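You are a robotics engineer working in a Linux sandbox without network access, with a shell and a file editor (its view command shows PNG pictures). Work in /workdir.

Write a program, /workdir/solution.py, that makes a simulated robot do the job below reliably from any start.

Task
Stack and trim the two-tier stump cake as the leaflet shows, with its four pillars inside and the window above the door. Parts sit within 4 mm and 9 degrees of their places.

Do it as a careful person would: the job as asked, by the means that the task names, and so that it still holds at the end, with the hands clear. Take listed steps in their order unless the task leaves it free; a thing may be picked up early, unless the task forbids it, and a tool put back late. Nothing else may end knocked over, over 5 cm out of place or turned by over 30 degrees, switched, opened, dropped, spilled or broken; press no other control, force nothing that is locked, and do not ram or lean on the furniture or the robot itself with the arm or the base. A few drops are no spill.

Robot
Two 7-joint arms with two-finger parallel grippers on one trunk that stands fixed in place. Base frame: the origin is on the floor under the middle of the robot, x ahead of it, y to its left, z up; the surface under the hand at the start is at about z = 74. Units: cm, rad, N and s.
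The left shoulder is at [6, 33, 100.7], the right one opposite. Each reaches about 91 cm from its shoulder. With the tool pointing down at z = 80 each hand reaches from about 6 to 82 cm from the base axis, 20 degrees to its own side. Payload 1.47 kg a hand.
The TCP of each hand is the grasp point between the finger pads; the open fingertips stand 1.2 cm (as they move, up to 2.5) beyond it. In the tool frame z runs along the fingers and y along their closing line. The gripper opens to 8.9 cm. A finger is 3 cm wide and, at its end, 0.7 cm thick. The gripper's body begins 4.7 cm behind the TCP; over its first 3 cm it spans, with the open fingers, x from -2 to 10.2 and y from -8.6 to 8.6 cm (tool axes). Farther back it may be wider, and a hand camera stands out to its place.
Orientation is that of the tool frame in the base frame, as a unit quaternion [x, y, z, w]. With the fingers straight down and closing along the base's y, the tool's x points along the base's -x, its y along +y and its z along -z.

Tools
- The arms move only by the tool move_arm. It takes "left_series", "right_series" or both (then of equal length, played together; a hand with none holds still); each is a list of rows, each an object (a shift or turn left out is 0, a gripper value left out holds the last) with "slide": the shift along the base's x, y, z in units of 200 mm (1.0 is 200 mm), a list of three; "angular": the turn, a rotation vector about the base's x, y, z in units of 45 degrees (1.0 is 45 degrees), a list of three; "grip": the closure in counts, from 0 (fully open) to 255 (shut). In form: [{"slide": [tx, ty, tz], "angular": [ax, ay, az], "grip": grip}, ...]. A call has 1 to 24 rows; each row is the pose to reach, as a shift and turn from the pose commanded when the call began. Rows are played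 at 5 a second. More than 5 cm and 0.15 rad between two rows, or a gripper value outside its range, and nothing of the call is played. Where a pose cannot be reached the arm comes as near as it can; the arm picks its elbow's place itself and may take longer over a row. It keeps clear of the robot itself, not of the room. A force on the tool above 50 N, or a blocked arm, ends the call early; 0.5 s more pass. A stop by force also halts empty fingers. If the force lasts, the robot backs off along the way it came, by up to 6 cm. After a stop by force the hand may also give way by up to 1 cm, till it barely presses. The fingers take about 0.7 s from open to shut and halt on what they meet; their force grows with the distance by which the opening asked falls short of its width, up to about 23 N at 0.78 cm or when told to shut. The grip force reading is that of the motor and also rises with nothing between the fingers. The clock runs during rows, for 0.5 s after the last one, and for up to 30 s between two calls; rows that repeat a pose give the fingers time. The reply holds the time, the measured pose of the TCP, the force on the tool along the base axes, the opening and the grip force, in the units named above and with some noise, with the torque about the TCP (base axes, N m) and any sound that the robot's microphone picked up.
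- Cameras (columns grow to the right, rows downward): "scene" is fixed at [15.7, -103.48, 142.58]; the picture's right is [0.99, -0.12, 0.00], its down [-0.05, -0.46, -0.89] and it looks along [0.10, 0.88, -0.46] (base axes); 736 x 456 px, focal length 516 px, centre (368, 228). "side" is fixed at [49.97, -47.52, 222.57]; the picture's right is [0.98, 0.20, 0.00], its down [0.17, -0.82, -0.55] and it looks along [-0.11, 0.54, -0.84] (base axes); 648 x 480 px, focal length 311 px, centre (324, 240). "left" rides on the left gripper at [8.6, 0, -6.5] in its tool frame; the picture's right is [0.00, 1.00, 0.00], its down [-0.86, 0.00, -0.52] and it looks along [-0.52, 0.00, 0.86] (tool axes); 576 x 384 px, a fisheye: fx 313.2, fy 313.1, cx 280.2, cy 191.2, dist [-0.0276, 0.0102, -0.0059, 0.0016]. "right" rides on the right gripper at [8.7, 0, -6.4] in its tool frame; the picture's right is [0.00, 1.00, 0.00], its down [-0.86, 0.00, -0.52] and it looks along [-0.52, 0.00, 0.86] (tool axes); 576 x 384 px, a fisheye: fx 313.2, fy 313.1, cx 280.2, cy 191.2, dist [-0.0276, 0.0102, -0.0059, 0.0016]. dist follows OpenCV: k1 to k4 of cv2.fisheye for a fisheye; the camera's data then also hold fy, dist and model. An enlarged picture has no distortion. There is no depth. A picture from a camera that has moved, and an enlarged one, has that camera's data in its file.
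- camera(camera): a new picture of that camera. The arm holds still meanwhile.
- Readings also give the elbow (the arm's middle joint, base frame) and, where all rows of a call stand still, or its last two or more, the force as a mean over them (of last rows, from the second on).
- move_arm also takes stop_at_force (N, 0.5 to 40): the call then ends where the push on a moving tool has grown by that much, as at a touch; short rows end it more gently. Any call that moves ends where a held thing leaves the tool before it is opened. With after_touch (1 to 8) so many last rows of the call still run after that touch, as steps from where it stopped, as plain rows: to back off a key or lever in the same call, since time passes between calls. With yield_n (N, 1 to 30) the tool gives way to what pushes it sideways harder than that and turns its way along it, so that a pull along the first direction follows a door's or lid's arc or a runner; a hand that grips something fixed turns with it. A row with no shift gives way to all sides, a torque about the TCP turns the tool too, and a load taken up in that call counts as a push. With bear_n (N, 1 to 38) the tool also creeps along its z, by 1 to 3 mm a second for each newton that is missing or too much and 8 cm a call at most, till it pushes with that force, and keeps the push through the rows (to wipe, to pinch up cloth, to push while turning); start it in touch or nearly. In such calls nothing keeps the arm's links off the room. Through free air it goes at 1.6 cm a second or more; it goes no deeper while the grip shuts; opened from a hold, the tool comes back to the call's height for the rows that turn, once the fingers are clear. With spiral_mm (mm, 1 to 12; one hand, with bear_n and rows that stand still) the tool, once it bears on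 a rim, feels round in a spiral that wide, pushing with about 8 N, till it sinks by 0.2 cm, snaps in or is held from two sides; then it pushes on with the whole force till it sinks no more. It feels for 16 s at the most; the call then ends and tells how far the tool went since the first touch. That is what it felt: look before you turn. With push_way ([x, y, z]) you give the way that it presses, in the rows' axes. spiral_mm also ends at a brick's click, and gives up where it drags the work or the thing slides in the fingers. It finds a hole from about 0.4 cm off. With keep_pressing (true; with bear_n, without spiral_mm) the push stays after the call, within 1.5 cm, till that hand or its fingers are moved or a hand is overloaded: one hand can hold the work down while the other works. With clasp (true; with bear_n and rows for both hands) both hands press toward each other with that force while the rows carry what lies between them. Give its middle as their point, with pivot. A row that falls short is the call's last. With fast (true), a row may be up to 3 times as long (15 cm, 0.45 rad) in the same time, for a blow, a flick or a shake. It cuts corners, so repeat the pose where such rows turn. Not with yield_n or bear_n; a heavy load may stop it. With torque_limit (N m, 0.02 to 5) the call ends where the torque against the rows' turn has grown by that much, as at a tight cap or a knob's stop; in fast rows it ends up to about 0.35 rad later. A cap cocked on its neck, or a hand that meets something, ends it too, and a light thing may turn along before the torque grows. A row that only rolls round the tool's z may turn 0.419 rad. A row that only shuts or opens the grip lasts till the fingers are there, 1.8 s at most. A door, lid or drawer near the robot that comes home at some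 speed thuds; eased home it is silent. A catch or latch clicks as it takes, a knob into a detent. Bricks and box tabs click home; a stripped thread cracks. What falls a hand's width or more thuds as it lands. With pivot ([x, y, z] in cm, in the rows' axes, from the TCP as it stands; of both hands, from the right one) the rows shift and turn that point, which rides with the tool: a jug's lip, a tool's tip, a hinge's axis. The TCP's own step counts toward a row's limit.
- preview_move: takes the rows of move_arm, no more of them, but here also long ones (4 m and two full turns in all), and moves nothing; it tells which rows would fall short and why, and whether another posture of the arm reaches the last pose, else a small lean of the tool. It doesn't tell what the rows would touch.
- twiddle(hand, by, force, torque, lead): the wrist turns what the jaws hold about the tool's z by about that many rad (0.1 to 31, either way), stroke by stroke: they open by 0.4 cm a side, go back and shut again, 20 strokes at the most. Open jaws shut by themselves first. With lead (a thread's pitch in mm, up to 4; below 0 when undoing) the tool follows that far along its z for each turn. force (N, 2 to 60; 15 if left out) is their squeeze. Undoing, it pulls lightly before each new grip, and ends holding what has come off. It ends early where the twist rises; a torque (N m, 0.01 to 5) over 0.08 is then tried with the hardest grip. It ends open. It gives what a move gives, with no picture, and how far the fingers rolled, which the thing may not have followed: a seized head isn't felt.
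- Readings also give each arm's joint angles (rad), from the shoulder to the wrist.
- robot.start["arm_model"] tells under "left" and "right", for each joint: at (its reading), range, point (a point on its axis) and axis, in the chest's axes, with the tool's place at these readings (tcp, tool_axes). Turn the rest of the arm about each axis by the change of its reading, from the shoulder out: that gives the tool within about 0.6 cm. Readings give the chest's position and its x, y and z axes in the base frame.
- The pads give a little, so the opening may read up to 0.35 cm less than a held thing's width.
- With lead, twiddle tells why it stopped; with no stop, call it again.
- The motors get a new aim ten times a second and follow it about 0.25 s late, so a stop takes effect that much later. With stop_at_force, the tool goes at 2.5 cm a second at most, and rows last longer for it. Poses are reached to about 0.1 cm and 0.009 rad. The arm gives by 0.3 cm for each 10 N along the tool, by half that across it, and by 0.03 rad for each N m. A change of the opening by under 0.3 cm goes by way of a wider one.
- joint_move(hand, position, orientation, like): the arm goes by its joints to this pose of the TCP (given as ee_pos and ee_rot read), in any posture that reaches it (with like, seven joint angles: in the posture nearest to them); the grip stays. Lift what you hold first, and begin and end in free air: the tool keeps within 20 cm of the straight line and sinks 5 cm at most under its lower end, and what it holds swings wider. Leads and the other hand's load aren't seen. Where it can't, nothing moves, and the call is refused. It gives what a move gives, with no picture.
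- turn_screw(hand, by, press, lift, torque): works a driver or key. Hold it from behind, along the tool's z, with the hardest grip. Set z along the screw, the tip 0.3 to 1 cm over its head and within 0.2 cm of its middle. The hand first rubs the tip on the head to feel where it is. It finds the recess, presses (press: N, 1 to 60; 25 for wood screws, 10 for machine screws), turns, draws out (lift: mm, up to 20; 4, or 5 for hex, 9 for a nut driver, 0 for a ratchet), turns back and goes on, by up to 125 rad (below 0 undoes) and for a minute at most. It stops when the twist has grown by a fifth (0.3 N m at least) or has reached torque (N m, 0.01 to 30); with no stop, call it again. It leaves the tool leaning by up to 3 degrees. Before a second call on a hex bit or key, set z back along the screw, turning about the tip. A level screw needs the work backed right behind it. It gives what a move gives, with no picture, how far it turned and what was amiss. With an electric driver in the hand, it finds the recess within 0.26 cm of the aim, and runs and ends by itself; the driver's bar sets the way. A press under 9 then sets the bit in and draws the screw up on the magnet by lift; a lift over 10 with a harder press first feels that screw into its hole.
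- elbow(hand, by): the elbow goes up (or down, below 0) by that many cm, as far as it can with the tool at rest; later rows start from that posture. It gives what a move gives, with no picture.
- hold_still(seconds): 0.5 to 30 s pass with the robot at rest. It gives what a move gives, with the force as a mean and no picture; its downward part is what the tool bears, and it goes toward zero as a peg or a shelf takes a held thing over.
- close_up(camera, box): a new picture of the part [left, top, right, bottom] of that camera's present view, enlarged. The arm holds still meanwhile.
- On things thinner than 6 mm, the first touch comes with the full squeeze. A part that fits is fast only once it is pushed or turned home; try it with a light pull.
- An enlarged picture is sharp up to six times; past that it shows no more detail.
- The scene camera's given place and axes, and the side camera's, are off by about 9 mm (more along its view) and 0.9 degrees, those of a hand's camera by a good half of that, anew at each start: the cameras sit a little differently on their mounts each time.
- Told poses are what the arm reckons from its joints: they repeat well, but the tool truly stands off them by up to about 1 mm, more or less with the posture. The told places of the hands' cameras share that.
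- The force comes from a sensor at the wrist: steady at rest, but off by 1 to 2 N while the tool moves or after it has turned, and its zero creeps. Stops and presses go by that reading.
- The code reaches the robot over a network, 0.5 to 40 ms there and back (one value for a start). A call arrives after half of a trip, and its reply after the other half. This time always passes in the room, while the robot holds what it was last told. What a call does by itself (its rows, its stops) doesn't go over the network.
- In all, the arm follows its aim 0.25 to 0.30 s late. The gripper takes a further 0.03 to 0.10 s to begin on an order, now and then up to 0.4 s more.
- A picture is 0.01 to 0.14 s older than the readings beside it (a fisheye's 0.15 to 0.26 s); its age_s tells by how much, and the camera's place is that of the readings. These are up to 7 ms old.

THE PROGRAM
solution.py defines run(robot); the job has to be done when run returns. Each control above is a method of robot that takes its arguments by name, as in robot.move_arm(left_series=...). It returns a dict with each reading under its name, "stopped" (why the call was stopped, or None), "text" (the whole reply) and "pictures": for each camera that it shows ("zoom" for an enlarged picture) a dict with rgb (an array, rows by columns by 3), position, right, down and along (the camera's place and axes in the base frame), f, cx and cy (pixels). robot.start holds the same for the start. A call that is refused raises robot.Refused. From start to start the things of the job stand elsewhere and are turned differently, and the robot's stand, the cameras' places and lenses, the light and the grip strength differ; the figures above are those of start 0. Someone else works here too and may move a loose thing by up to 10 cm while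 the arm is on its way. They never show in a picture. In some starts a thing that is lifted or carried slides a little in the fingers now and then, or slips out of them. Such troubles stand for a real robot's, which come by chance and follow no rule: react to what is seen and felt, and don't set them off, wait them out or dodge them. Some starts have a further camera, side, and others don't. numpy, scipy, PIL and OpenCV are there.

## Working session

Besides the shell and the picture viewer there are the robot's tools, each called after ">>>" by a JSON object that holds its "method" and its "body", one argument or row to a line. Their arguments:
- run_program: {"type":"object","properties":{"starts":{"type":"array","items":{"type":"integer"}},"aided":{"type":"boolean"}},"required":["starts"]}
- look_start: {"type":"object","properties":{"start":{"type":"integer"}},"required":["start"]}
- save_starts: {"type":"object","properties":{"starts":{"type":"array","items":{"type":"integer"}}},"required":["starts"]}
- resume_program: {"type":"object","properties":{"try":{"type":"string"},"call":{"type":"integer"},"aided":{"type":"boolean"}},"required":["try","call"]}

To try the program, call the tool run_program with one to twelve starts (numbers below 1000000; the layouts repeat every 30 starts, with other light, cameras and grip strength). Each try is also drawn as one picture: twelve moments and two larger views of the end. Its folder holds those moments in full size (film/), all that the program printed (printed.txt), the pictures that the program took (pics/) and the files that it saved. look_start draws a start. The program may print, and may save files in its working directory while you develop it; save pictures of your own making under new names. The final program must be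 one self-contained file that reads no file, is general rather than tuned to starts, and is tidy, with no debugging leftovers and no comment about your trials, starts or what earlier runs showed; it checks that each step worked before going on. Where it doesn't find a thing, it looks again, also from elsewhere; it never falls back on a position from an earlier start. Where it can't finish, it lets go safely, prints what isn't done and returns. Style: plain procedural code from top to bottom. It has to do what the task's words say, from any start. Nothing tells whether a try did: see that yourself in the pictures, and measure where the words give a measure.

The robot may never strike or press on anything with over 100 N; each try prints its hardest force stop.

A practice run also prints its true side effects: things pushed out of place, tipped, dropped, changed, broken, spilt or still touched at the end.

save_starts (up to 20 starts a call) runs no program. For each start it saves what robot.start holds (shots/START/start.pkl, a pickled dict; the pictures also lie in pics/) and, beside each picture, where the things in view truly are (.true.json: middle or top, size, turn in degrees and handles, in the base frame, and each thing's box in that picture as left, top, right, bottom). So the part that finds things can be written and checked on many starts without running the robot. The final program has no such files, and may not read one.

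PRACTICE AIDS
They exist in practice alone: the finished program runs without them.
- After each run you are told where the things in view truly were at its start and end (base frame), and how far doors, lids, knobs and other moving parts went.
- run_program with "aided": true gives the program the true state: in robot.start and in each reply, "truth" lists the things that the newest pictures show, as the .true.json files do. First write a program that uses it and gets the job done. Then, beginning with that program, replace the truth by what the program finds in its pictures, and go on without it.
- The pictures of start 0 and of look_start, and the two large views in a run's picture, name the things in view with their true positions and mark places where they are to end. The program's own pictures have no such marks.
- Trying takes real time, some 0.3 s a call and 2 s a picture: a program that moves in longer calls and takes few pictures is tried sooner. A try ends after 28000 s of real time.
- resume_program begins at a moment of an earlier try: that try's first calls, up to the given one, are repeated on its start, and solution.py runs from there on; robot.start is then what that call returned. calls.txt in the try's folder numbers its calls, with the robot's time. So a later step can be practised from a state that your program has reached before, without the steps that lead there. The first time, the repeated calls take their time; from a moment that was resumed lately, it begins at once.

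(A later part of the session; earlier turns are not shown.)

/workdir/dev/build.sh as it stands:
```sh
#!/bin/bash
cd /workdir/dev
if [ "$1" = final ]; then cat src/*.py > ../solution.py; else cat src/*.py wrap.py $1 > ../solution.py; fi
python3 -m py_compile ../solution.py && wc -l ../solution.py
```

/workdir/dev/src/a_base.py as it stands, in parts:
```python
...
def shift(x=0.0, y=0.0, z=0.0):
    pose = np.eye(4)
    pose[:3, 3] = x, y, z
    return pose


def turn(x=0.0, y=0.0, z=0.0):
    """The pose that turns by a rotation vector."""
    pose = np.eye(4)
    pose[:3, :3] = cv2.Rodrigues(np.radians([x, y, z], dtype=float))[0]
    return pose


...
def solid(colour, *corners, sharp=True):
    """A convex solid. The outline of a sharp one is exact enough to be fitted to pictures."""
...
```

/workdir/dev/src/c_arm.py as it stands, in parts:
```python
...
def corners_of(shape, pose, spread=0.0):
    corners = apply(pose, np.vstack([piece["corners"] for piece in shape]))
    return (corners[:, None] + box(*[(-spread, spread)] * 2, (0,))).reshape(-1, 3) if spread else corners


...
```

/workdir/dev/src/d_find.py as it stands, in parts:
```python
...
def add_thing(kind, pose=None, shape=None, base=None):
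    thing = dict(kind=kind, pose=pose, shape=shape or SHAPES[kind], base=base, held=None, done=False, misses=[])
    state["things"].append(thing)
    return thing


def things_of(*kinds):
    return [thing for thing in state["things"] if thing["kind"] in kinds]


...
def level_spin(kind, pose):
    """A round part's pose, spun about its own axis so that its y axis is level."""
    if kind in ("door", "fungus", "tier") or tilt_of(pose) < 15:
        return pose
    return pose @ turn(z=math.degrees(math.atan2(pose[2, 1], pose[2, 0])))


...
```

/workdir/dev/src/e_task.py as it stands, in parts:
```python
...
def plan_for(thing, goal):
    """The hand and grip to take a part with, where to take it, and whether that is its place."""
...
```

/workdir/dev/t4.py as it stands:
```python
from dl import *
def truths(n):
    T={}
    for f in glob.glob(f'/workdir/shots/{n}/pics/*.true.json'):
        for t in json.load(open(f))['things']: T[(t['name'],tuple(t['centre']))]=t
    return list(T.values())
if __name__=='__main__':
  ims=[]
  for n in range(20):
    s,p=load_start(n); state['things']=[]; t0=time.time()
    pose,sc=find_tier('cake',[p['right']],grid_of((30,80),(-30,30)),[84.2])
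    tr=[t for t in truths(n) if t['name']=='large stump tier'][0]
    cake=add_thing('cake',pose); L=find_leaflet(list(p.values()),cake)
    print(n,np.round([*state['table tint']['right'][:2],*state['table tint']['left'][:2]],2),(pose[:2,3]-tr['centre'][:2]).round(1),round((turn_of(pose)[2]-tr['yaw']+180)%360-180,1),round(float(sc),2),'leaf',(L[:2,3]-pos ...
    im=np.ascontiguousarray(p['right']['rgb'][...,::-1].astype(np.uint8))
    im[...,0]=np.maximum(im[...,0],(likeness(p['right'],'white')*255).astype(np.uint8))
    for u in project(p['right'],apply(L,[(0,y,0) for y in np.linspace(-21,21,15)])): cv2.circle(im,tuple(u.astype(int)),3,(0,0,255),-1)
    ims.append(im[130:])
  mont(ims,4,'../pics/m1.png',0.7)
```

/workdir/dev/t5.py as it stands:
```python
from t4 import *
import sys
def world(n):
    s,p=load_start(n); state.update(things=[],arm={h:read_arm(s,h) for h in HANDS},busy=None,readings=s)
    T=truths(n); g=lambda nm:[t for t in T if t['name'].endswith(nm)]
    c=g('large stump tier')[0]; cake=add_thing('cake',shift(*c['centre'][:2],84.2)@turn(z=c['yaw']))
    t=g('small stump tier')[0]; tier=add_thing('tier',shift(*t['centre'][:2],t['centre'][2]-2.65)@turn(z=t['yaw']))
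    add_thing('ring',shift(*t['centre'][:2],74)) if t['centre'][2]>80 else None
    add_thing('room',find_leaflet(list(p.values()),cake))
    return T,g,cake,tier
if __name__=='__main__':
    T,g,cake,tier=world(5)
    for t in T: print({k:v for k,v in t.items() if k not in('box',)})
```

```bash
cd /workdir/dev && cat > t6.py <<'EOF'
from t5 import *
def rest(kind,R,c):
    v=corners_of(SHAPES[kind],np.eye(4)); mid=(v.min(0)+v.max(0))/2
    P=shift(*c)@R@shift(*-mid); low=corners_of(SHAPES[kind],P)[:,2].min()
    return shift(z=max(0,74-low))@P
def build(n):
    T,g,cake,tier=world(n)
    ps=g('cake pillar'); cs=g('beeswax candle'); yaw=ps[0]['yaw']
    ctr=np.mean([t['centre'][:2] for t in ps],0); rack=add_thing('rack',shift(*ctr,74)@turn(z=yaw)@shift(0,-2.8))
    for kind,places in(("pillar",RACK_PILLARS),("candle",RACK_CANDLES)):
        for x,y in places: add_thing(kind,rack['pose']@shift(x,y,.5),base=rack)
    for t in g('board'): a,b=np.array(t['size'][:2])/2; add_thing('board',shift(*t['centre'][:2],74)@turn(z=t['yaw']),[solid('board',box((-a,a),(-b,b),(0,.8)))])
    for t in g('fairy door'): add_thing('door',rest('door',turn(z=t['yaw'])@turn(x=-t['tilt']),t['centre']))
    for i,t in enumerate(g('shelf fungus')): add_thing('fungus',rest('fungus',turn(z=t['yaw'])@turn(y=t['tilt']),t['centre']))
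    for t in g('toadstool'): add_thing('toadstool',level_spin('toadstool',rest('toadstool',turn(z=t['yaw'])@turn(x=t['tilt']),t['centre'])))
    return cake,tier
if __name__=='__main__':
  for n in map(int,sys.argv[1:]):
    cake,tier=build(n); t0=time.time()
    steps = [("pillar", cake, shift(x, y, -9.0)) for x, y in PILLAR_HOLES]+[("tier", cake, TIER_SEAT), ("door", cake, DOOR_SLOT)]+[("fungus", cake, slot) for slot in FUNGUS_SLOTS]+[("toadstool", cake, shift(x, y)) for x, y in TOADSTOOL_HOLES]+[("candle", tier, shift(x, y, TIER_HEIGHT - 2)) for x, y in CANDLE_HOLES]
    out=[]
    for kind,base,seat in steps:
        th=[t for t in things_of(kind) if not t['done']]
        if not th: out.append('?'); continue
        th=th[0]; s=kind[0].upper() if kind!='toadstool' else 'M'
        for k in range(3):
            p=plan_for(th,base['pose']@seat)
            if p is None: s+=':NONE'; break
            s+=':%s%.1f'%(p['hand'][0],p['cost'])
            if p['final']: break
            th['pose']=level_spin(kind,p['target'])
        th['pose']=base['pose']@seat; th['done']=True; out.append(s)
    print(n,' '.join(out),'%.0fs'%(time.time()-t0),flush=True)
EOF
export OMP_NUM_THREADS=1 OPENBLAS_NUM_THREADS=1; (python3 t6.py 0 1 2 3 4 5 6 7 8 9 > /tmp/a.txt 2>&1 &  python3 t6.py 10 11 12 13 14 15 16 17 18 19 > /tmp/b.txt 2>&1; wait); cat /tmp/a.txt /tmp/b.txt
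```

```text
0 P:l1.8 P:l1.8 P:l1.8 P:l1.9 T:r0.4 D:l2.7 F:r2.1 F:r2.6 F:r3.7:l2.9 M:l5.3 M:l4.6 C:l0.4 C:l0.8 C:l0.8 21s
1 P:l1.8 P:l1.8 P:l1.8 P:l1.8 T:r0.4 D:l3.4 F:r2.6 F:r6.7:l2.8 F:r2.3 M:r3.9 M:l4.0 C:l0.4 C:l0.8 C:l0.8 23s
2 P:l2.0 P:l2.6 P:l1.8 P:l1.8 T:r1.2 D:r5.3:r3.1 F:r6.4:r2.1 F:r7.0 F:r2.5 M:l2.9 M:l4.7 C:l0.7 C:l1.4 C:l2.2 22s
3 P:l2.4 P:l3.6 P:l1.8 P:l2.2 T:r0.4 D:l3.0 F:r3.4 F:r6.2 F:r2.3 M:NONE M:l2.9 C:l1.5 C:l1.9 C:r2.8 15s
4 P:l1.8 P:l1.8 P:l1.8 P:l1.8 T:r0.4 D:l3.1 F:l2.1 F:l4.5 F:r2.3 M:r5.6 M:l4.7 C:l0.4 C:l0.8 C:l0.8 13s
5 P:l1.8 P:l1.8 P:l1.8 P:l1.8 T:r0.4 D:l4.6 F:r3.2 F:l3.8 F:r3.6 M:l4.7 M:l3.8 C:l0.4 C:l0.8 C:l0.8 12s
6 P:l2.8 P:l3.8 P:l1.8 P:l2.4 T:r0.4 D:l5.3:l3.0 F:r2.3 F:l2.1 F:r2.3 M:l4.7 M:l3.0 C:l1.9 C:l2.4 C:l3.5 15s
7 P:l1.8 P:l1.8 P:l1.8 P:l1.8 T:r0.4 D:l6.3 F:r2.5 F:l2.8 F:r2.3 M:l3.5 M:l3.8 C:l0.4 C:l0.8 C:l0.8 13s
8 P:l1.8 P:l1.9 P:l1.8 P:l1.8 T:r0.9 D:l3.3 F:r2.1 F:l2.1 F:r2.4 M:l5.3 M:l5.7 C:l0.4 C:l0.8 C:l1.4 13s
9 P:l1.8 P:l1.8 P:l1.8 P:l1.8 T:r2.0 D:r3.3 F:r2.1 F:l2.1 F:r3.7 M:l6.5 M:l3.6 C:l0.4 C:l0.8 C:l0.9 13s
10 P:l1.8 P:l1.8 P:l1.8 P:l1.8 T:r0.4 D:r3.1 F:r2.5 F:l4.2 F:r2.3 M:l4.1 M:l3.0 C:l0.4 C:l0.8 C:l0.8 13s
11 P:l1.8 P:l1.8 P:l1.8 P:l1.8 T:r1.0 D:l4.2 F:l2.1 F:r3.3 F:r2.3 M:l4.2 M:NONE C:l0.4 C:l0.8 C:l1.3 16s
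12 P:l1.8 P:l1.8 P:l1.8 P:l1.8 T:r0.4 D:r2.7 F:r2.1 F:r2.1 F:r2.6 M:r4.3 M:l5.1 C:l0.4 C:l0.8 C:l0.8 13s
13 P:l1.8 P:l2.2 P:l1.8 P:l1.8 T:r0.4 D:l3.6 F:r2.7 F:r7.1:r2.8 F:r2.8 M:r3.6 M:r4.6 C:l0.4 C:l0.9 C:l1.9 20s
14 P:l2.7 P:l3.6 P:l1.8 P:l2.1 T:r2.1 D:l2.7 F:l2.1 F:l6.3 F:r2.8 M:NONE M:l3.6 C:l1.5 C:l2.2 C:l3.5 14s
15 P:l1.8 P:l1.8 P:l1.8 P:l1.8 T:r0.4 D:r4.1 F:l5.7 F:l3.2 F:r2.3 M:r5.0 M:l4.7 C:l0.4 C:l0.8 C:l0.8 12s
16 P:l1.8 P:l1.9 P:l1.8 P:l1.8 T:r1.4 D:l3.3 F:r2.1 F:l3.0 F:l4.0 M:NONE M:l4.6 C:l0.4 C:l0.8 C:l1.4 15s
17 P:l1.8 P:l1.8 P:l1.8 P:l1.8 T:r0.4 D:l3.5 F:r3.0 F:l3.2 F:r2.3 M:l4.7 M:r3.0 C:l0.4 C:l0.8 C:l0.8 12s
18 P:l1.8 P:l1.8 P:l1.8 P:l1.8 T:r0.4 D:r3.0 F:r2.4 F:l2.1 F:r2.3 M:l4.3 M:l5.4 C:l0.4 C:l0.8 C:l0.8 12s
19 P:l3.6 P:l3.8 P:l3.1 P:l3.4 T:r1.7 D:l3.1 F:r2.1 F:l4.4 F:r2.9 M:l3.5 M:l4.0 C:l1.1 C:l1.7 C:l2.9 12s
```

```bash
cd /workdir/dev && ./build.sh
```

```text
1522 ../solution.py
```

>>> {"method": "run_program", "body": {
  "starts": [1],
  "aided": true
}}

```text
start 1: the program ran to its end; ended at 945 s after 608 calls; force stops 0; side effects: none; picture: runs/008_start1/film.png
truly, at the start (base frame, cm): large stump tier middle [46.5, -5.0, 79.1], turned -92.0 degrees; cake pillar middle [59.3, 31.3, 79.1], turned -88.0 degrees; cake pillar middle [59.5, 26.1, 79.1], turned -88.0 degrees; cake pillar middle [59.6, 20.9, 79.1], turned -88.0 degrees; cake pillar middle [59.7, 15.7, 79.1], turned -88.0 degrees; small stump tier middle [50.9, -36.1, 80.6], turned -88.0 degrees; beeswax candle middle [53.9, 26.3, 78.2], turned -88.0 degrees; beeswax candle middle [54.0, 22.3, 78.2], turned -88.0 degrees; beeswax candle middle [54.1, 18.3, 78.2], turned -88.0 degrees; marzipan toadstool middle [30.6, 14.4, 75.0],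 turned -157.0 degrees; marzipan toadstool middle [45.9, 37.7, 75.0], turned 122.0 degrees; marzipan shelf fungus middle [35.5, -32.6, 75.5], turned 176.0 degrees; marzipan shelf fungus middle [27.9, -41.0, 74.7], turned -78.0 degrees; marzipan shelf fungus middle [38.4, -51.8, 74.7], turned -147.0 degrees; marzipan fairy door middle [40.7, 29.1, 76.6], turned -159.0 degrees; marble door board middle [38.2, 20.0, 74.4], turned -90.0 degrees
truly, at the end (base frame, cm): large stump tier middle [46.5, -5.0, 79.1], turned -92.0 degrees; cake pillar middle [46.4, -7.1, 79.8], turned 55.0 degrees; cake pillar middle [50.6, -3.1, 79.8], turned -116.0 degrees; cake pillar middle [50.5, -7.2, 79.8], turned -129.0 degrees; cake pillar middle [46.5, -3.0, 79.8], turned -124.0 degrees; small stump tier middle [48.5, -5.1, 87.0], turned -90.0 degrees; beeswax candle middle [53.9, 26.3, 78.2], turned -88.0 degrees; beeswax candle middle [54.0, 22.3, 78.2], turned -88.0 degrees; beeswax candle middle [54.1, 18.3, 78.2], turned -88.0 degrees; marzipan toadstool middle [30.6, 14.4, 75.0], turned -157.0 degrees; marzipan toadstool middle [45.9, 37.7, 75.0], turned 122.0 degrees; marzipan shelf fungus middle [35.5, -32.6, 75.5], turned 176.0 degrees; marzipan shelf fungus middle [27.9, -41.0, 74.7], turned -78.0 degrees; marzipan shelf fungus middle [38.4, -51.8, 74.7], turned -147.0 degrees; marzipan fairy door middle [40.8, 30.4, 76.6], turned -149.0 degrees; marble marzipan board middle [39.1, -32.4, 74.4], turned -91.0 degrees
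Not done: door, fungus, fungus, fungus, toadstool, toadstool, candle, candle, candle
calls 608 sim 945 real 795 robot 709 flags 46 ['take -> False open 2.95 at [59.05, 30.38, 74.5] h-86.0 t0.0', 'push_in -> False end [0.0, 0.03, 8.08, 0.3, -0.1, 0.2]', 'push_in -> False end [0.07, -0.03, 8.02, -0.0, -0.1, 0.2]', 'push_in -> False end [0.06, -0.05, 8.23, -0.3, -0.1, 0.4]']
```

```bash
cd /workdir; wc -l runs/008_start1/log.txt; cut -c1-190 runs/008_start1/log.txt | head -130
```

```text
316 runs/008_start1/log.txt
   0     0 find_tier -> cake [46.2, -4.4, 84.2] h-92.5 t0.0 0.84
   0     0 find_leaflet -> [64.7, -9.4, 74.0] h0.0 t0.0
   4     6  fit calibrate [0.08, -0.09, 0.17, 0.2, 0.4, 0.3] sup 1.00
   7    10  fit calibrate [0.04, 0.09, 0.34, -0.5, -0.4, 0.4] sup 1.00
  10    13  fit calibrate [-0.17, 0.15, 0.16, -0.0, -0.1, 0.2] sup 1.00
  13    16  fit calibrate [0.03, -0.11, -0.09, -0.5, -0.1, 0.5] sup 1.00
  16    20  fit calibrate [0.09, -0.17, 0.57, -0.1, -0.3, 0.1] sup 1.00
  19    26  fit calibrate [-0.2, -0.0, 0.49, -0.3, 0.4, 0.0] sup 1.00
  19    26 calibrate -> right [46.47, -4.82, 84.2] h-92.2 t0.0 mount [-0.33, 0.4, 0.43, 0.3, -0.1, -0.1]
  24    33  fit calibrate [0.08, -0.0, -0.01, -0.4, 0.9, 0.5] sup 1.00
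  27    38  fit calibrate [-0.06, 0.21, 0.19, -0.6, -0.2, 0.6] sup 1.00
  30    43  fit calibrate [-0.17, -0.0, 0.17, 0.3, 0.2, 0.9] sup 1.00
  33    46  fit calibrate [-0.01, -0.07, 0.13, -0.2, -0.7, 0.6] sup 1.00
  36    50  fit calibrate [0.03, 0.02, 0.18, -0.8, -0.3, 0.9] sup 1.00
  39    55  fit calibrate [0.06, 0.12, -0.01, -0.7, 0.6, 0.3] sup 1.00
  39    55 calibrate -> left [46.3, -4.92, 84.11] h-92.0 t0.0 mount [0.15, -0.14, 0.19, 0.4, -0.2, 0.1]
  39    55 take_stock 
  59    84  find_tier -> cake [46.4, -4.8, 84.2] h-92.5 t0.0 0.77
  59    84  find_tier -> tier [51.0, -36.0, 78.0] h-95.0 t0.0 0.78
  59    84  find_ring -> [51.0, -36.0, 74.0] h0.0 t0.0
  59    84  find_rack -> [56.8, 22.4, 74.0] h-86.0 t0.0 0.83
  59    84  find_leaflet -> [64.47, -7.82, 74.0] h0.0 t0.0
  59    84  find_boards -> [('[38.3, 20.1, 74.0] h90.0 t0.0', [10.0, 10.0]), ('[39.16, -32.16, 74.0] h89.1 t0.0', [24.2, 10.2])]
  59    84  recognise -> door [40.75, 29.32, 76.84] h-159.0 t0.3 0.61 n4
  59    84  recognise -> fungus [35.59, -32.45, 75.49] h175.5 t3.1 0.43 n4
  59    84  recognise -> fungus [38.55, -51.74, 74.69] h-146.6 t1.6 0.51 n3
  59    84  recognise -> fungus [28.08, -40.75, 74.65] h-78.5 t2.2 0.43 n2
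  59    84  recognise -> toadstool [31.16, 13.73, 74.96] h-67.4 t73.8 0.37 n5
  59    84  recognise -> toadstool [45.13, 37.4, 74.96] h-149.6 t74.6 0.60 n3
  59    84 fit_part === pillar
  59    84  plan_for -> left fam0 c1.8 final True w3.0 pick [59.05, 30.38, 84.55] h-101.0 t180.0 put [50.75, -2.88, 85.25] h-137.2 t180.0
  65   104   fit take [0.23, -0.42, -0.0, 0.1, -0.2, 0.0] sup 0.41
  65   104  take -> False open 2.95 at [59.05, 30.38, 74.5] h-86.0 t0.0
  65   104   take_stock 
  85   130    find_tier -> cake [46.4, -4.8, 84.2] h-92.5 t0.0 0.78
  85   130    find_tier -> tier [50.97, -36.0, 78.0] h-95.0 t0.0 0.77
  85   130    find_rack -> [56.77, 22.8, 74.0] h-86.0 t0.0 0.87
  85   130    find_boards -> [('[38.27, 20.2, 74.0] h90.0 t0.0', [10.2, 10.0]), ('[39.77, -32.0, 74.0] h90.0 t0.0', [24.2, 11.4])]
  85   130    recognise -> door [40.77, 29.34, 76.92] h-160.1 t0.9 0.59 n3
  85   130    recognise -> fungus [35.54, -32.37, 75.36] h174.4 t2.4 0.46 n4
  85   130    recognise -> fungus [38.57, -51.71, 74.66] h-147.0 t1.7 0.47 n3
  85   130    recognise -> fungus [24.62, -41.53, 74.6] h86.2 t2.9 0.12 n2
  85   130    recognise -> fungus [33.14, -36.3, 73.67] h172.7 t13.2 0.21 n1
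  85   130    recognise -> toadstool [31.65, 13.68, 75.35] h-57.8 t81.2 0.33 n3
  85   130    recognise -> toadstool [45.14, 37.34, 75.33] h-148.9 t77.4 0.58 n2
  85   130    recognise -> toadstool [28.56, 17.84, 71.51] h-80.3 t22.5 0.12 n3
  85   130  plan_for -> left fam0 c1.4 final True w3.0 pick [59.38, 25.59, 84.55] h-101.0 t180.0 put [50.75, -2.88, 85.25] h-137.2 t180.0
  91   152   fit take [0.21, 0.61, 0.01, -0.1, 0.4, 0.0] sup 0.85
  97   162  take -> True open 1.76 at [59.56, 26.19, 74.51] h-86.0 t0.4
 101   168   fit measure_base [0.09, 0.02, 0.02, -0.0, 0.0, 0.2] sup 1.00
 103   170   fit measure_held [-0.04, -0.07, 0.0, -0.5, -0.4, -0.4] sup 0.85
 109   183   push_in -> True end [-0.01, -0.05, 1.98, -0.3, 0.1, -0.1]
 112   187   fit sits [-0.08, -0.02, 0.07, 0.1, -0.2, -0.0] sup 0.79
 112   187 fit_part === pillar
 112   187  plan_for -> left fam0 c1.4 final True w3.0 pick [59.74, 20.4, 84.55] h-101.0 t180.0 put [50.62, -7.16, 85.27] h-151.9 t180.0
 116   191   fit take [-0.02, 0.6, 0.01, -0.1, 0.4, -0.0] sup 0.85
 122   201  take -> True open 1.76 at [59.69, 20.99, 74.51] h-86.0 t0.4
 126   206   fit measure_base [-0.07, -0.02, -0.01, -0.0, 0.0, -0.0] sup 1.00
 128   208   fit measure_held [-0.08, -0.09, 0.01, -0.6, -0.2, 1.6] sup 0.86
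 134   222    stop touch 3 [50.55, -7.08, 87.35] F [2.1, -0.8, -1.2]
 134   222   push_in -> True end [-0.08, 0.01, 2.01, -0.1, 0.2, -0.3]
 137   225   fit sits [0.02, -0.08, 0.09, 0.2, 0.0, 0.0] sup 0.79
 137   225 fit_part === pillar
 137   225  plan_for -> left fam0 c1.4 final True w3.0 pick [60.11, 15.21, 84.55] h-116.0 t180.0 put [46.54, -2.74, 85.27] h-152.0 t179.9
 140   230   fit take [-0.25, 0.62, 0.01, 0.2, 0.3, 0.0] sup 0.88
 146   240  take -> True open 1.67 at [59.83, 15.84, 74.51] h-86.0 t0.4
 148   243   fit measure_base [-0.04, 0.03, -0.01, -0.0, -0.0, 0.1] sup 1.00
 150   244   fit measure_held [-0.0, -0.03, 0.06, -0.3, -0.1, 0.7] sup 0.86
 155   256    stop touch 4 [46.52, -2.68, 88.11] F [2.1, -1.4, -1.2]
 158   261   push_in -> True end [-0.02, 0.04, 1.96, 0.1, 0.1, 0.2]
 161   264   fit sits [-0.01, -0.12, 0.08, 0.3, -0.1, -0.0] sup 0.83
 161   264 fit_part === pillar
 161   264  plan_for -> left fam0 c3.4 final True w3.0 pick [59.02, 30.78, 84.55] h-101.0 t180.0 put [46.42, -6.9, 85.25] h-136.9 t179.9
 165   269   fit take [0.44, 0.63, 0.0, -0.1, 0.4, 0.0] sup 0.85
 171   279  take -> True open 1.76 at [59.43, 31.4, 74.51] h-86.0 t0.4
 174   282   fit measure_base [0.01, -0.0, 0.03, -0.0, 0.0, 0.0] sup 1.00
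 176   284   fit measure_held [-0.03, -0.04, -0.16, -0.2, 0.3, 0.1] sup 0.72
 176   284   fit measure_held [0.35, -0.02, 0.36, -0.0, -5.8, -2.2] sup 0.73
 176   284   fit measure_held [-0.19, -0.03, -0.04, 0.3, -4.7, -0.2] sup 0.70
 176   284   fit measure_held [0.36, -0.05, -0.44, -0.2, 6.4, -0.8] sup 0.73
 176   284   fit measure_held [-0.24, -0.01, -0.54, 0.1, -2.0, -0.4] sup 0.69
 176   284   fit measure_held [0.3, -0.02, 0.09, -0.1, 2.1, 0.6] sup 0.73
 176   284   fit measure_held [-0.03, -0.05, -0.16, -0.1, 0.4, 0.1] sup 0.72
 176   284   fit measure_held [-0.03, -0.03, -0.16, -0.2, 0.3, 0.1] sup 0.72
 180   291    stop touch 4 [46.89, -6.48, 94.18] F [-0.1, 0.0, 0.5]
 182   293    stop touch 4 [46.86, -6.48, 94.17] F [-0.3, 0.3, 0.5]
 184   295    stop touch 4 [46.83, -6.5, 94.16] F [-0.2, 0.3, 0.3]
 186   297    stop touch 4 [46.84, -6.55, 94.17] F [0.0, -0.1, 0.2]
 188   299    stop touch 4 [46.83, -6.45, 94.19] F [-0.2, 0.0, 0.3]
 189   300   push_in -> False end [0.0, 0.03, 8.08, 0.3, -0.1, 0.2]
 192   303   fit measure_base [0.0, 0.02, 0.02, -0.0, -0.0, -0.0] sup 1.00
 194   305   fit measure_held [0.01, 0.05, -0.0, -0.4, -0.2, 0.3] sup 0.67
 194   305   fit measure_held [-0.07, 0.03, -0.25, -0.6, -1.0, -0.8] sup 0.58
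 194   305   fit measure_held [-0.15, 0.05, -0.01, 0.8, -2.1, 2.9] sup 0.58
 194   305   fit measure_held [0.04, 0.05, -0.02, -0.4, 11.6, 0.4] sup 0.67
 194   305   fit measure_held [-0.33, 0.01, -0.31, -0.5, -1.6, 1.0] sup 0.67
 194   305   fit measure_held [0.44, 0.03, 0.19, -0.4, 0.8, -1.3] sup 0.60
 194   305   fit measure_held [0.01, -0.03, -0.01, -1.4, -0.3, -1.9] sup 0.68
 194   305   fit measure_held [0.02, 0.13, -0.01, 0.8, -0.4, 2.0] sup 0.64
 198   313    stop touch 4 [46.85, -6.41, 94.18] F [0.0, 0.1, 0.5]
 200   315    stop touch 4 [46.83, -6.44, 94.16] F [-0.2, -0.1, 0.2]
 202   316    stop touch 4 [46.84, -6.44, 94.17] F [0.0, 0.7, 1.8]
 204   318    stop touch 4 [46.86, -6.45, 94.15] F [0.1, -0.2, 0.3]
 206   320    stop touch 4 [46.85, -6.43, 94.13] F [0.3, 0.1, 0.1]
 207   321   push_in -> False end [0.07, -0.03, 8.02, -0.0, -0.1, 0.2]
 210   325   fit measure_base [0.0, -0.03, -0.04, -0.0, -0.0, -0.0] sup 1.00
 212   327   fit measure_held [0.05, -0.08, -0.07, -0.2, -0.2, -0.9] sup 0.68
 212   327   fit measure_held [0.0, -0.08, -0.3, -0.3, -1.2, -1.7] sup 0.59
 212   327   fit measure_held [-0.19, -0.08, 0.03, 0.2, -3.0, 0.1] sup 0.53
 212   327   fit measure_held [0.07, -0.08, -0.08, -0.1, 11.7, -1.2] sup 0.66
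 212   327   fit measure_held [-0.36, -0.05, -0.32, -0.1, -1.2, -2.4] sup 0.70
 212   327   fit measure_held [0.46, -0.07, 0.15, -0.3, 1.0, 0.2] sup 0.62
 212   327   fit measure_held [0.06, -0.17, -0.05, -1.4, -0.2, -2.9] sup 0.68
 212   327   fit measure_held [0.05, 0.02, -0.09, 1.0, -0.3, 0.6] sup 0.67
 216   334    stop touch 4 [47.01, -6.14, 94.08] F [0.1, 0.2, 0.7]
 218   336    stop touch 4 [46.87, -6.13, 94.11] F [0.2, 0.1, 0.1]
 220   338    stop touch 4 [46.99, -6.17, 94.1] F [-0.1, 0.0, -0.2]
 222   340    stop touch 4 [46.89, -6.05, 94.13] F [0.0, 0.0, 0.3]
 224   342    stop touch 4 [47.02, -6.09, 93.98] F [0.0, -0.1, 0.0]
 225   343   push_in -> False end [0.06, -0.05, 8.23, -0.3, -0.1, 0.4]
 226   345  insert -> FALSE
 226   345  set_down [59.43, 31.4, 74.51] h-86.0 t0.4
 230   351   fit measure_held [-0.05, 0.01, 0.07, 0.3, -0.8, -0.4] sup 0.68
 230   351   fit measure_held [-0.26, -0.01, -0.43, 0.0, -0.1, 0.6] sup 0.66
 230   351   fit measure_held [-0.12, -0.0, 0.08, 0.2, -12.3, 0.5] sup 0.68
 230   351   fit measure_held [-0.02, 0.02, 0.05, 0.5, 11.1, -0.8] sup 0.70
 230   351   fit measure_held [-0.34, -0.0, -0.3, 0.1, -2.4, -1.7] sup 0.66
 230   351   fit measure_held [0.37, 0.0, 0.26, 0.1, 0.4, 0.4] sup 0.64
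 230   351   fit measure_held [-0.04, -0.12, 0.07, -0.9, -0.8, -4.3] sup 0.68
 230   351   fit measure_held [-0.04, 0.12, 0.07, 1.3, -1.0, 5.1] sup 0.68
```

```bash
cd /workdir; sed -n '131,$p' runs/008_start1/log.txt | grep -v "find_\|recognise -> \(fun\|toad\)" | awk '!(/measure_held/ && $1==p){print} {p=$1}' | cut -c1-170 | head -90; cd runs/008_start1; ls f*.jpg | grep -v rec | tr '\n' ' '
```

```text
 231   353   stop touch 3 [59.47, 32.4, 86.7] F [-0.1, 0.3, -0.1]
 235   359   inspect -> FALSE
 235   359   take_stock 
 255   383    recognise -> door [40.78, 29.29, 76.86] h-159.5 t0.0 0.57 n3
 255   383    recognise -> pillar [33.05, -23.57, 76.75] h-17.2 t109.4 0.28 n1
 255   383    recognise -> pillar [61.6, 41.85, 73.85] h70.5 t66.1 0.87 n1
 255   383    recognise -> pillar [54.98, 88.72, 75.24] h-86.9 t83.6 0.38 n1
 263   403    recognise -> pillar [61.6, 41.9, 74.74] h70.8 t67.1 0.86 n2
 263   403  plan_for -> left fam96 c10.1 final True w3.0 pick [59.44, 35.68, 79.87] h70.8 t172.9 put [44.35, -6.29, 83.29] h163.1 t120.1
 267   408   fit take [-0.03, -0.02, 0.01, -0.5, 0.2, -0.3] sup 0.99
 273   418  take -> True open 1.73 at [61.58, 41.86, 74.71] h70.4 t66.5
 276   422   fit measure_base [0.0, -0.0, 0.0, 0.0, 0.0, -0.1] sup 0.99
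 277   422    REFUSED joint_move it found no way there; nothing moved
 277   422   free_move -> FAILED left to [44.39, -6.25, 93.94] h163.4 t120.2 from [43.97, -0.8, 104.11] h120.3 t158.0
 279   424   fit measure_base [-0.0, -0.01, 0.01, 0.0, 0.0, 0.0] sup 0.99
 280   424    REFUSED joint_move it found no way there; nothing moved
 280   424   free_move -> FAILED left to [44.38, -6.25, 93.95] h163.4 t120.2 from [43.93, -0.9, 104.12] h120.3 t158.0
 282   426   fit measure_base [0.02, 0.02, 0.01, 0.0, 0.0, 0.0] sup 0.99
 283   426    REFUSED joint_move it found no way there; nothing moved
 283   426   free_move -> FAILED left to [44.39, -6.27, 93.95] h163.4 t120.2 from [43.96, -0.8, 104.02] h120.3 t158.0
 283   426  insert -> FALSE
 283   426  set_down [61.58, 41.86, 74.71] h70.4 t66.5
 286   431   fit measure_held [0.07, -0.05, 0.11, 0.4, -1.9, 0.8] sup 0.95
 288   437   stop touch 2.5 [59.41, 35.43, 79.95] F [-0.1, 0.4, 0.5]
 295   446    recognise -> pillar [61.53, 41.9, 74.84] h70.5 t67.6 0.90 n2
 295   446  plan_for -> left fam96 c10.1 final True w3.0 pick [59.31, 35.64, 79.9] h70.5 t172.4 put [44.36, -6.31, 83.3] h163.0 t120.1
 299   453   fit take [0.01, -0.07, -0.03, -1.0, 0.4, -0.1] sup 1.00
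 305   463  take -> True open 1.73 at [61.53, 41.79, 74.73] h70.3 t66.6
 308   469   fit measure_base [-0.03, 0.0, 0.01, 0.0, 0.0, 0.1] sup 0.98
 311   473   fit measure_held [-0.08, -0.03, 0.06, 0.2, 1.9, 0.8] sup 0.93
 315   480   push_in -> True end [0.0, -0.0, 8.29, 0.1, 0.1, -0.0]
 318   483   fit sits [-0.01, -0.05, -0.01, 0.1, -0.1, -0.0] sup 1.00
 318   483 fit_part === tier
 326   494    fit measure_tier [-0.06, 0.07, -0.05, 0.5, 0.1, -3.1] sup 0.81
 326   494  plan_for -> right fam13 c0.4 final True w8.9 pick [52.13, -33.82, 82.27] h61.9 t179.5 put [49.87, -2.84, 88.69] h58.1 t179.9
 330   500   fit take [-0.06, 0.05, 0.11, -0.1, 0.3, 0.0] sup 0.99
 337   512  take -> True open 8.12 at [50.98, -35.88, 78.07] h-88.1 t0.2
 340   516   fit measure_base [-0.02, -0.0, -0.05, 0.0, 0.0, -0.3] sup 1.00
 343   519   fit measure_held [-0.21, 0.0, 0.08, -0.8, -0.2, -1.1] sup 0.67
 346   525    stop touch 2.5 [50.1, -2.88, 90.38] F [0.0, 0.2, -2.8]
 349   531    stop touch 2.5 [50.23, -2.77, 90.34] F [-0.1, 0.1, -2.5]
 354   538    stop touch 3 [49.82, -3.19, 89.96] F [0.0, 0.1, -1.9]
 354   538   push_in -> True end [0.27, -0.26, 0.18, -0.3, -0.1, -0.1]
 358   542   fit sits [-0.08, -0.07, -0.02, -0.1, -0.1, 1.6] sup 0.99
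 358   542 fit_part === door
 366   553    recognise -> door [40.77, 29.32, 76.76] h-159.3 t1.1 0.77 n2
 366   553  plan_for -> left fam0 c3.5 final True w5.0 pick [39.98, 31.39, 77.58] h110.6 t164.0 put [35.0, -4.34, 78.81] h177.8 t165.0
 370   561   fit take [-0.1, 0.09, 0.08, 0.9, 0.6, 0.4] sup 0.98
 376   571  take -> True open 3.31 at [40.67, 29.41, 76.83] h-158.9 t0.3
 379   578   fit measure_base [0.05, 0.04, 0.06, -0.0, 0.0, 0.2] sup 1.00
 379   578   free_move -> FAILED left to [31.24, -4.33, 79.44] h177.7 t165.1 from [44.67, -4.41, 97.81] h-180.0 t175.1
 381   580   fit measure_base [0.0, -0.03, 0.0, -0.0, 0.0, -0.0] sup 1.00
 381   580   free_move -> FAILED left to [31.21, -4.32, 79.44] h177.7 t165.1 from [44.66, -4.59, 97.92] h180.0 t174.9
 383   582   fit measure_base [0.02, 0.01, 0.02, -0.0, 0.0, 0.0] sup 1.00
 383   582   free_move -> FAILED left to [31.22, -4.35, 79.47] h177.7 t165.1 from [44.66, -4.56, 97.91] h-180.0 t175.1
 383   582  insert -> FALSE
 383   582  set_down [40.67, 29.41, 76.83] h-158.9 t0.3
 387   589   fit measure_held [-0.18, -0.25, 0.01, 0.5, 5.0, -0.0] sup 0.85
 389   594   stop touch 2.5 [39.95, 31.84, 77.7] F [0.3, 0.5, -0.1]
 397   604    recognise -> door [40.85, 29.54, 76.75] h-158.6 t0.7 0.86 n2
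 397   604  plan_for -> left fam0 c3.0 final True w5.0 pick [40.04, 31.6, 77.58] h111.4 t164.3 put [35.01, -4.45, 78.9] h178.0 t165.1
 401   610   fit take [-0.07, -0.0, 0.03, 1.5, 0.2, 0.0] sup 0.98
 407   621  take -> True open 3.31 at [40.78, 29.53, 76.77] h-158.6 t0.8
 410   627   fit measure_base [-0.01, 0.03, 0.02, -0.0, 0.0, -0.0] sup 1.00
 410   627   free_move -> FAILED left to [31.21, -4.31, 79.5] h177.9 t164.8 from [44.66, -4.56, 97.97] h179.6 t175.2
 412   629   fit measure_base [-0.0, -0.04, -0.01, 0.0, 0.0, 0.0] sup 1.00
 412   629   free_move -> FAILED left to [31.18, -4.31, 79.49] h177.9 t164.8 from [44.69, -4.55, 97.86] h-179.8 t174.8
 414   631   fit measure_base [-0.01, -0.02, -0.01, 0.0, 0.0, -0.0] sup 1.00
 414   631   free_move -> FAILED left to [31.15, -4.3, 79.48] h177.9 t164.8 from [44.63, -4.57, 97.91] h179.8 t175.2
 414   631  insert -> FALSE
 414   631  set_down [40.78, 29.53, 76.77] h-158.6 t0.8
 418   638   fit measure_held [-0.04, -0.05, -0.09, 1.6, 4.9, 1.5] sup 0.90
 420   643   stop touch 2.5 [39.88, 31.73, 77.72] F [0.2, -0.1, 0.1]
 428   653    recognise -> door [40.81, 29.59, 76.79] h-156.4 t0.8 0.85 n2
 428   653  plan_for -> left fam0 c3.1 final True w5.0 pick [39.92, 31.62, 77.62] h113.6 t164.3 put [34.98, -4.42, 78.9] h178.0 t165.1
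 432   659   fit take [-0.1, 0.07, 0.05, 1.1, -0.1, -0.1] sup 0.96
 438   669  take -> True open 3.31 at [40.71, 29.65, 76.83] h-156.5 t0.4
 441   676   fit measure_base [0.02, 0.04, -0.01, 0.0, 0.0, 0.0] sup 1.00
 441   676   free_move -> FAILED left to [31.27, -4.32, 79.58] h177.6 t164.9 from [44.56, -4.47, 97.93] h179.9 t175.2
 443   678   fit measure_base [-0.02, -0.01, 0.0, -0.0, 0.0, 0.0] sup 1.00
 443   678   free_move -> FAILED left to [31.26, -4.29, 79.58] h177.6 t164.9 from [44.69, -4.59, 97.91] h179.9 t175.1
 445   679   fit measure_base [0.01, 0.0, 0.0, -0.0, 0.0, -0.0] sup 1.00
 445   679   free_move -> FAILED left to [31.26, -4.31, 79.59] h177.6 t164.9 from [44.69, -4.58, 97.91] h179.9 t175.1
 445   679  insert -> FALSE
 445   679  set_down [40.71, 29.65, 76.83] h-156.5 t0.4
 449   687   fit measure_held [-0.2, -0.2, -0.01, 0.6, 5.0, -0.0] sup 0.87
 451   692   stop touch 2.5 [39.89, 32.02, 77.82] F [0.2, 0.7, -0.1]
 459   702    recognise -> door [40.88, 29.8, 76.76] h-155.7 t0.8 0.84 n2
 459   702  plan_for -> left fam0 c3.1 final True w5.0 pick [39.98, 31.82, 77.6] h114.4 t164.3 put [35.01, -4.43, 78.9] h178.0 t165.1
 463   709   fit take [-0.08, 0.01, 0.04, 1.4, -0.0, -0.0] sup 0.95
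f0004_calibrate.jpg f0007_calibrate.jpg f0010_calibrate.jpg f0013_calibrate.jpg f0016_calibrate.jpg f0019_calibrate.jpg f0024_calibrate.jpg f0027_calibrate.jpg f0030_calibrate.jpg f0033_calibrate.jpg f0036_calibrate.jpg f0039_calibrate.jpg f0065_take.jpg f0091_take.jpg f0101_measure_base.jpg f0103_measure_held.jpg f0112_sits.jpg f0116_take.jpg f0126_measure_base.jpg f0128_measure_held.jpg f0137_sits.jpg f0140_take.jpg f0148_measure_base.jpg f0150_measure_held.jpg f0161_sits.jpg f0165_take.jpg f0174_measure_base.jpg f0176_measure_held.jpg f0192_measure_base.jpg f0194_measure_held.jpg f0210_measure_base.jpg f0212_measure_held.jpg f0230_measure_held.jpg f0267_take.jpg f0276_measure_base.jpg f0279_measure_base.jpg f0282_measure_base.jpg f0286_measure_held.jpg f0299_take.jpg f0308_measure_base.jpg f0311_measure_held.jpg f0318_sits.jpg f0326_measure_tier.jpg f0330_take.jpg f0340_measure_base.jpg f0343_measure_held.jpg f0358_sits.jpg f0370_take.jpg f0379_measure_base.jpg f0381_measure_base.jpg f0383_measure_base.jpg f0387_measure_held.jpg f0401_take.jpg f0410_measure_base.jpg f0412_measure_base.jpg f0414_measure_base.jpg f0418_measure_held.jpg f0432_take.jpg f0441_measure_base.jpg f0443_measure_base.jpg f0445_measure_base.jpg f0449_measure_held.jpg f0463_take.jpg f0472_measure_base.jpg f0474_measure_base.jpg f0476_measure_base.jpg f0480_measure_held.jpg f0493_take.jpg f0502_measure_base.jpg f0504_measure_base.jpg f0506_measure_base.jpg f0510_measure_held.jpg f0524_take.jpg f0533_measure_base.jpg f0535_measure_base.jpg f0537_measure_base.jpg f0541_measure_held.jpg f0555_take.jpg f0564_measure_base.jpg f0566_measure_base.jpg f0568_measure_base.jpg f0572_measure_held.jpg f0585_take.jpg f0594_measure_base.jpg f0596_measure_base.jpg f0598_measure_base.jpg f0602_measure_held.jpg 
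```

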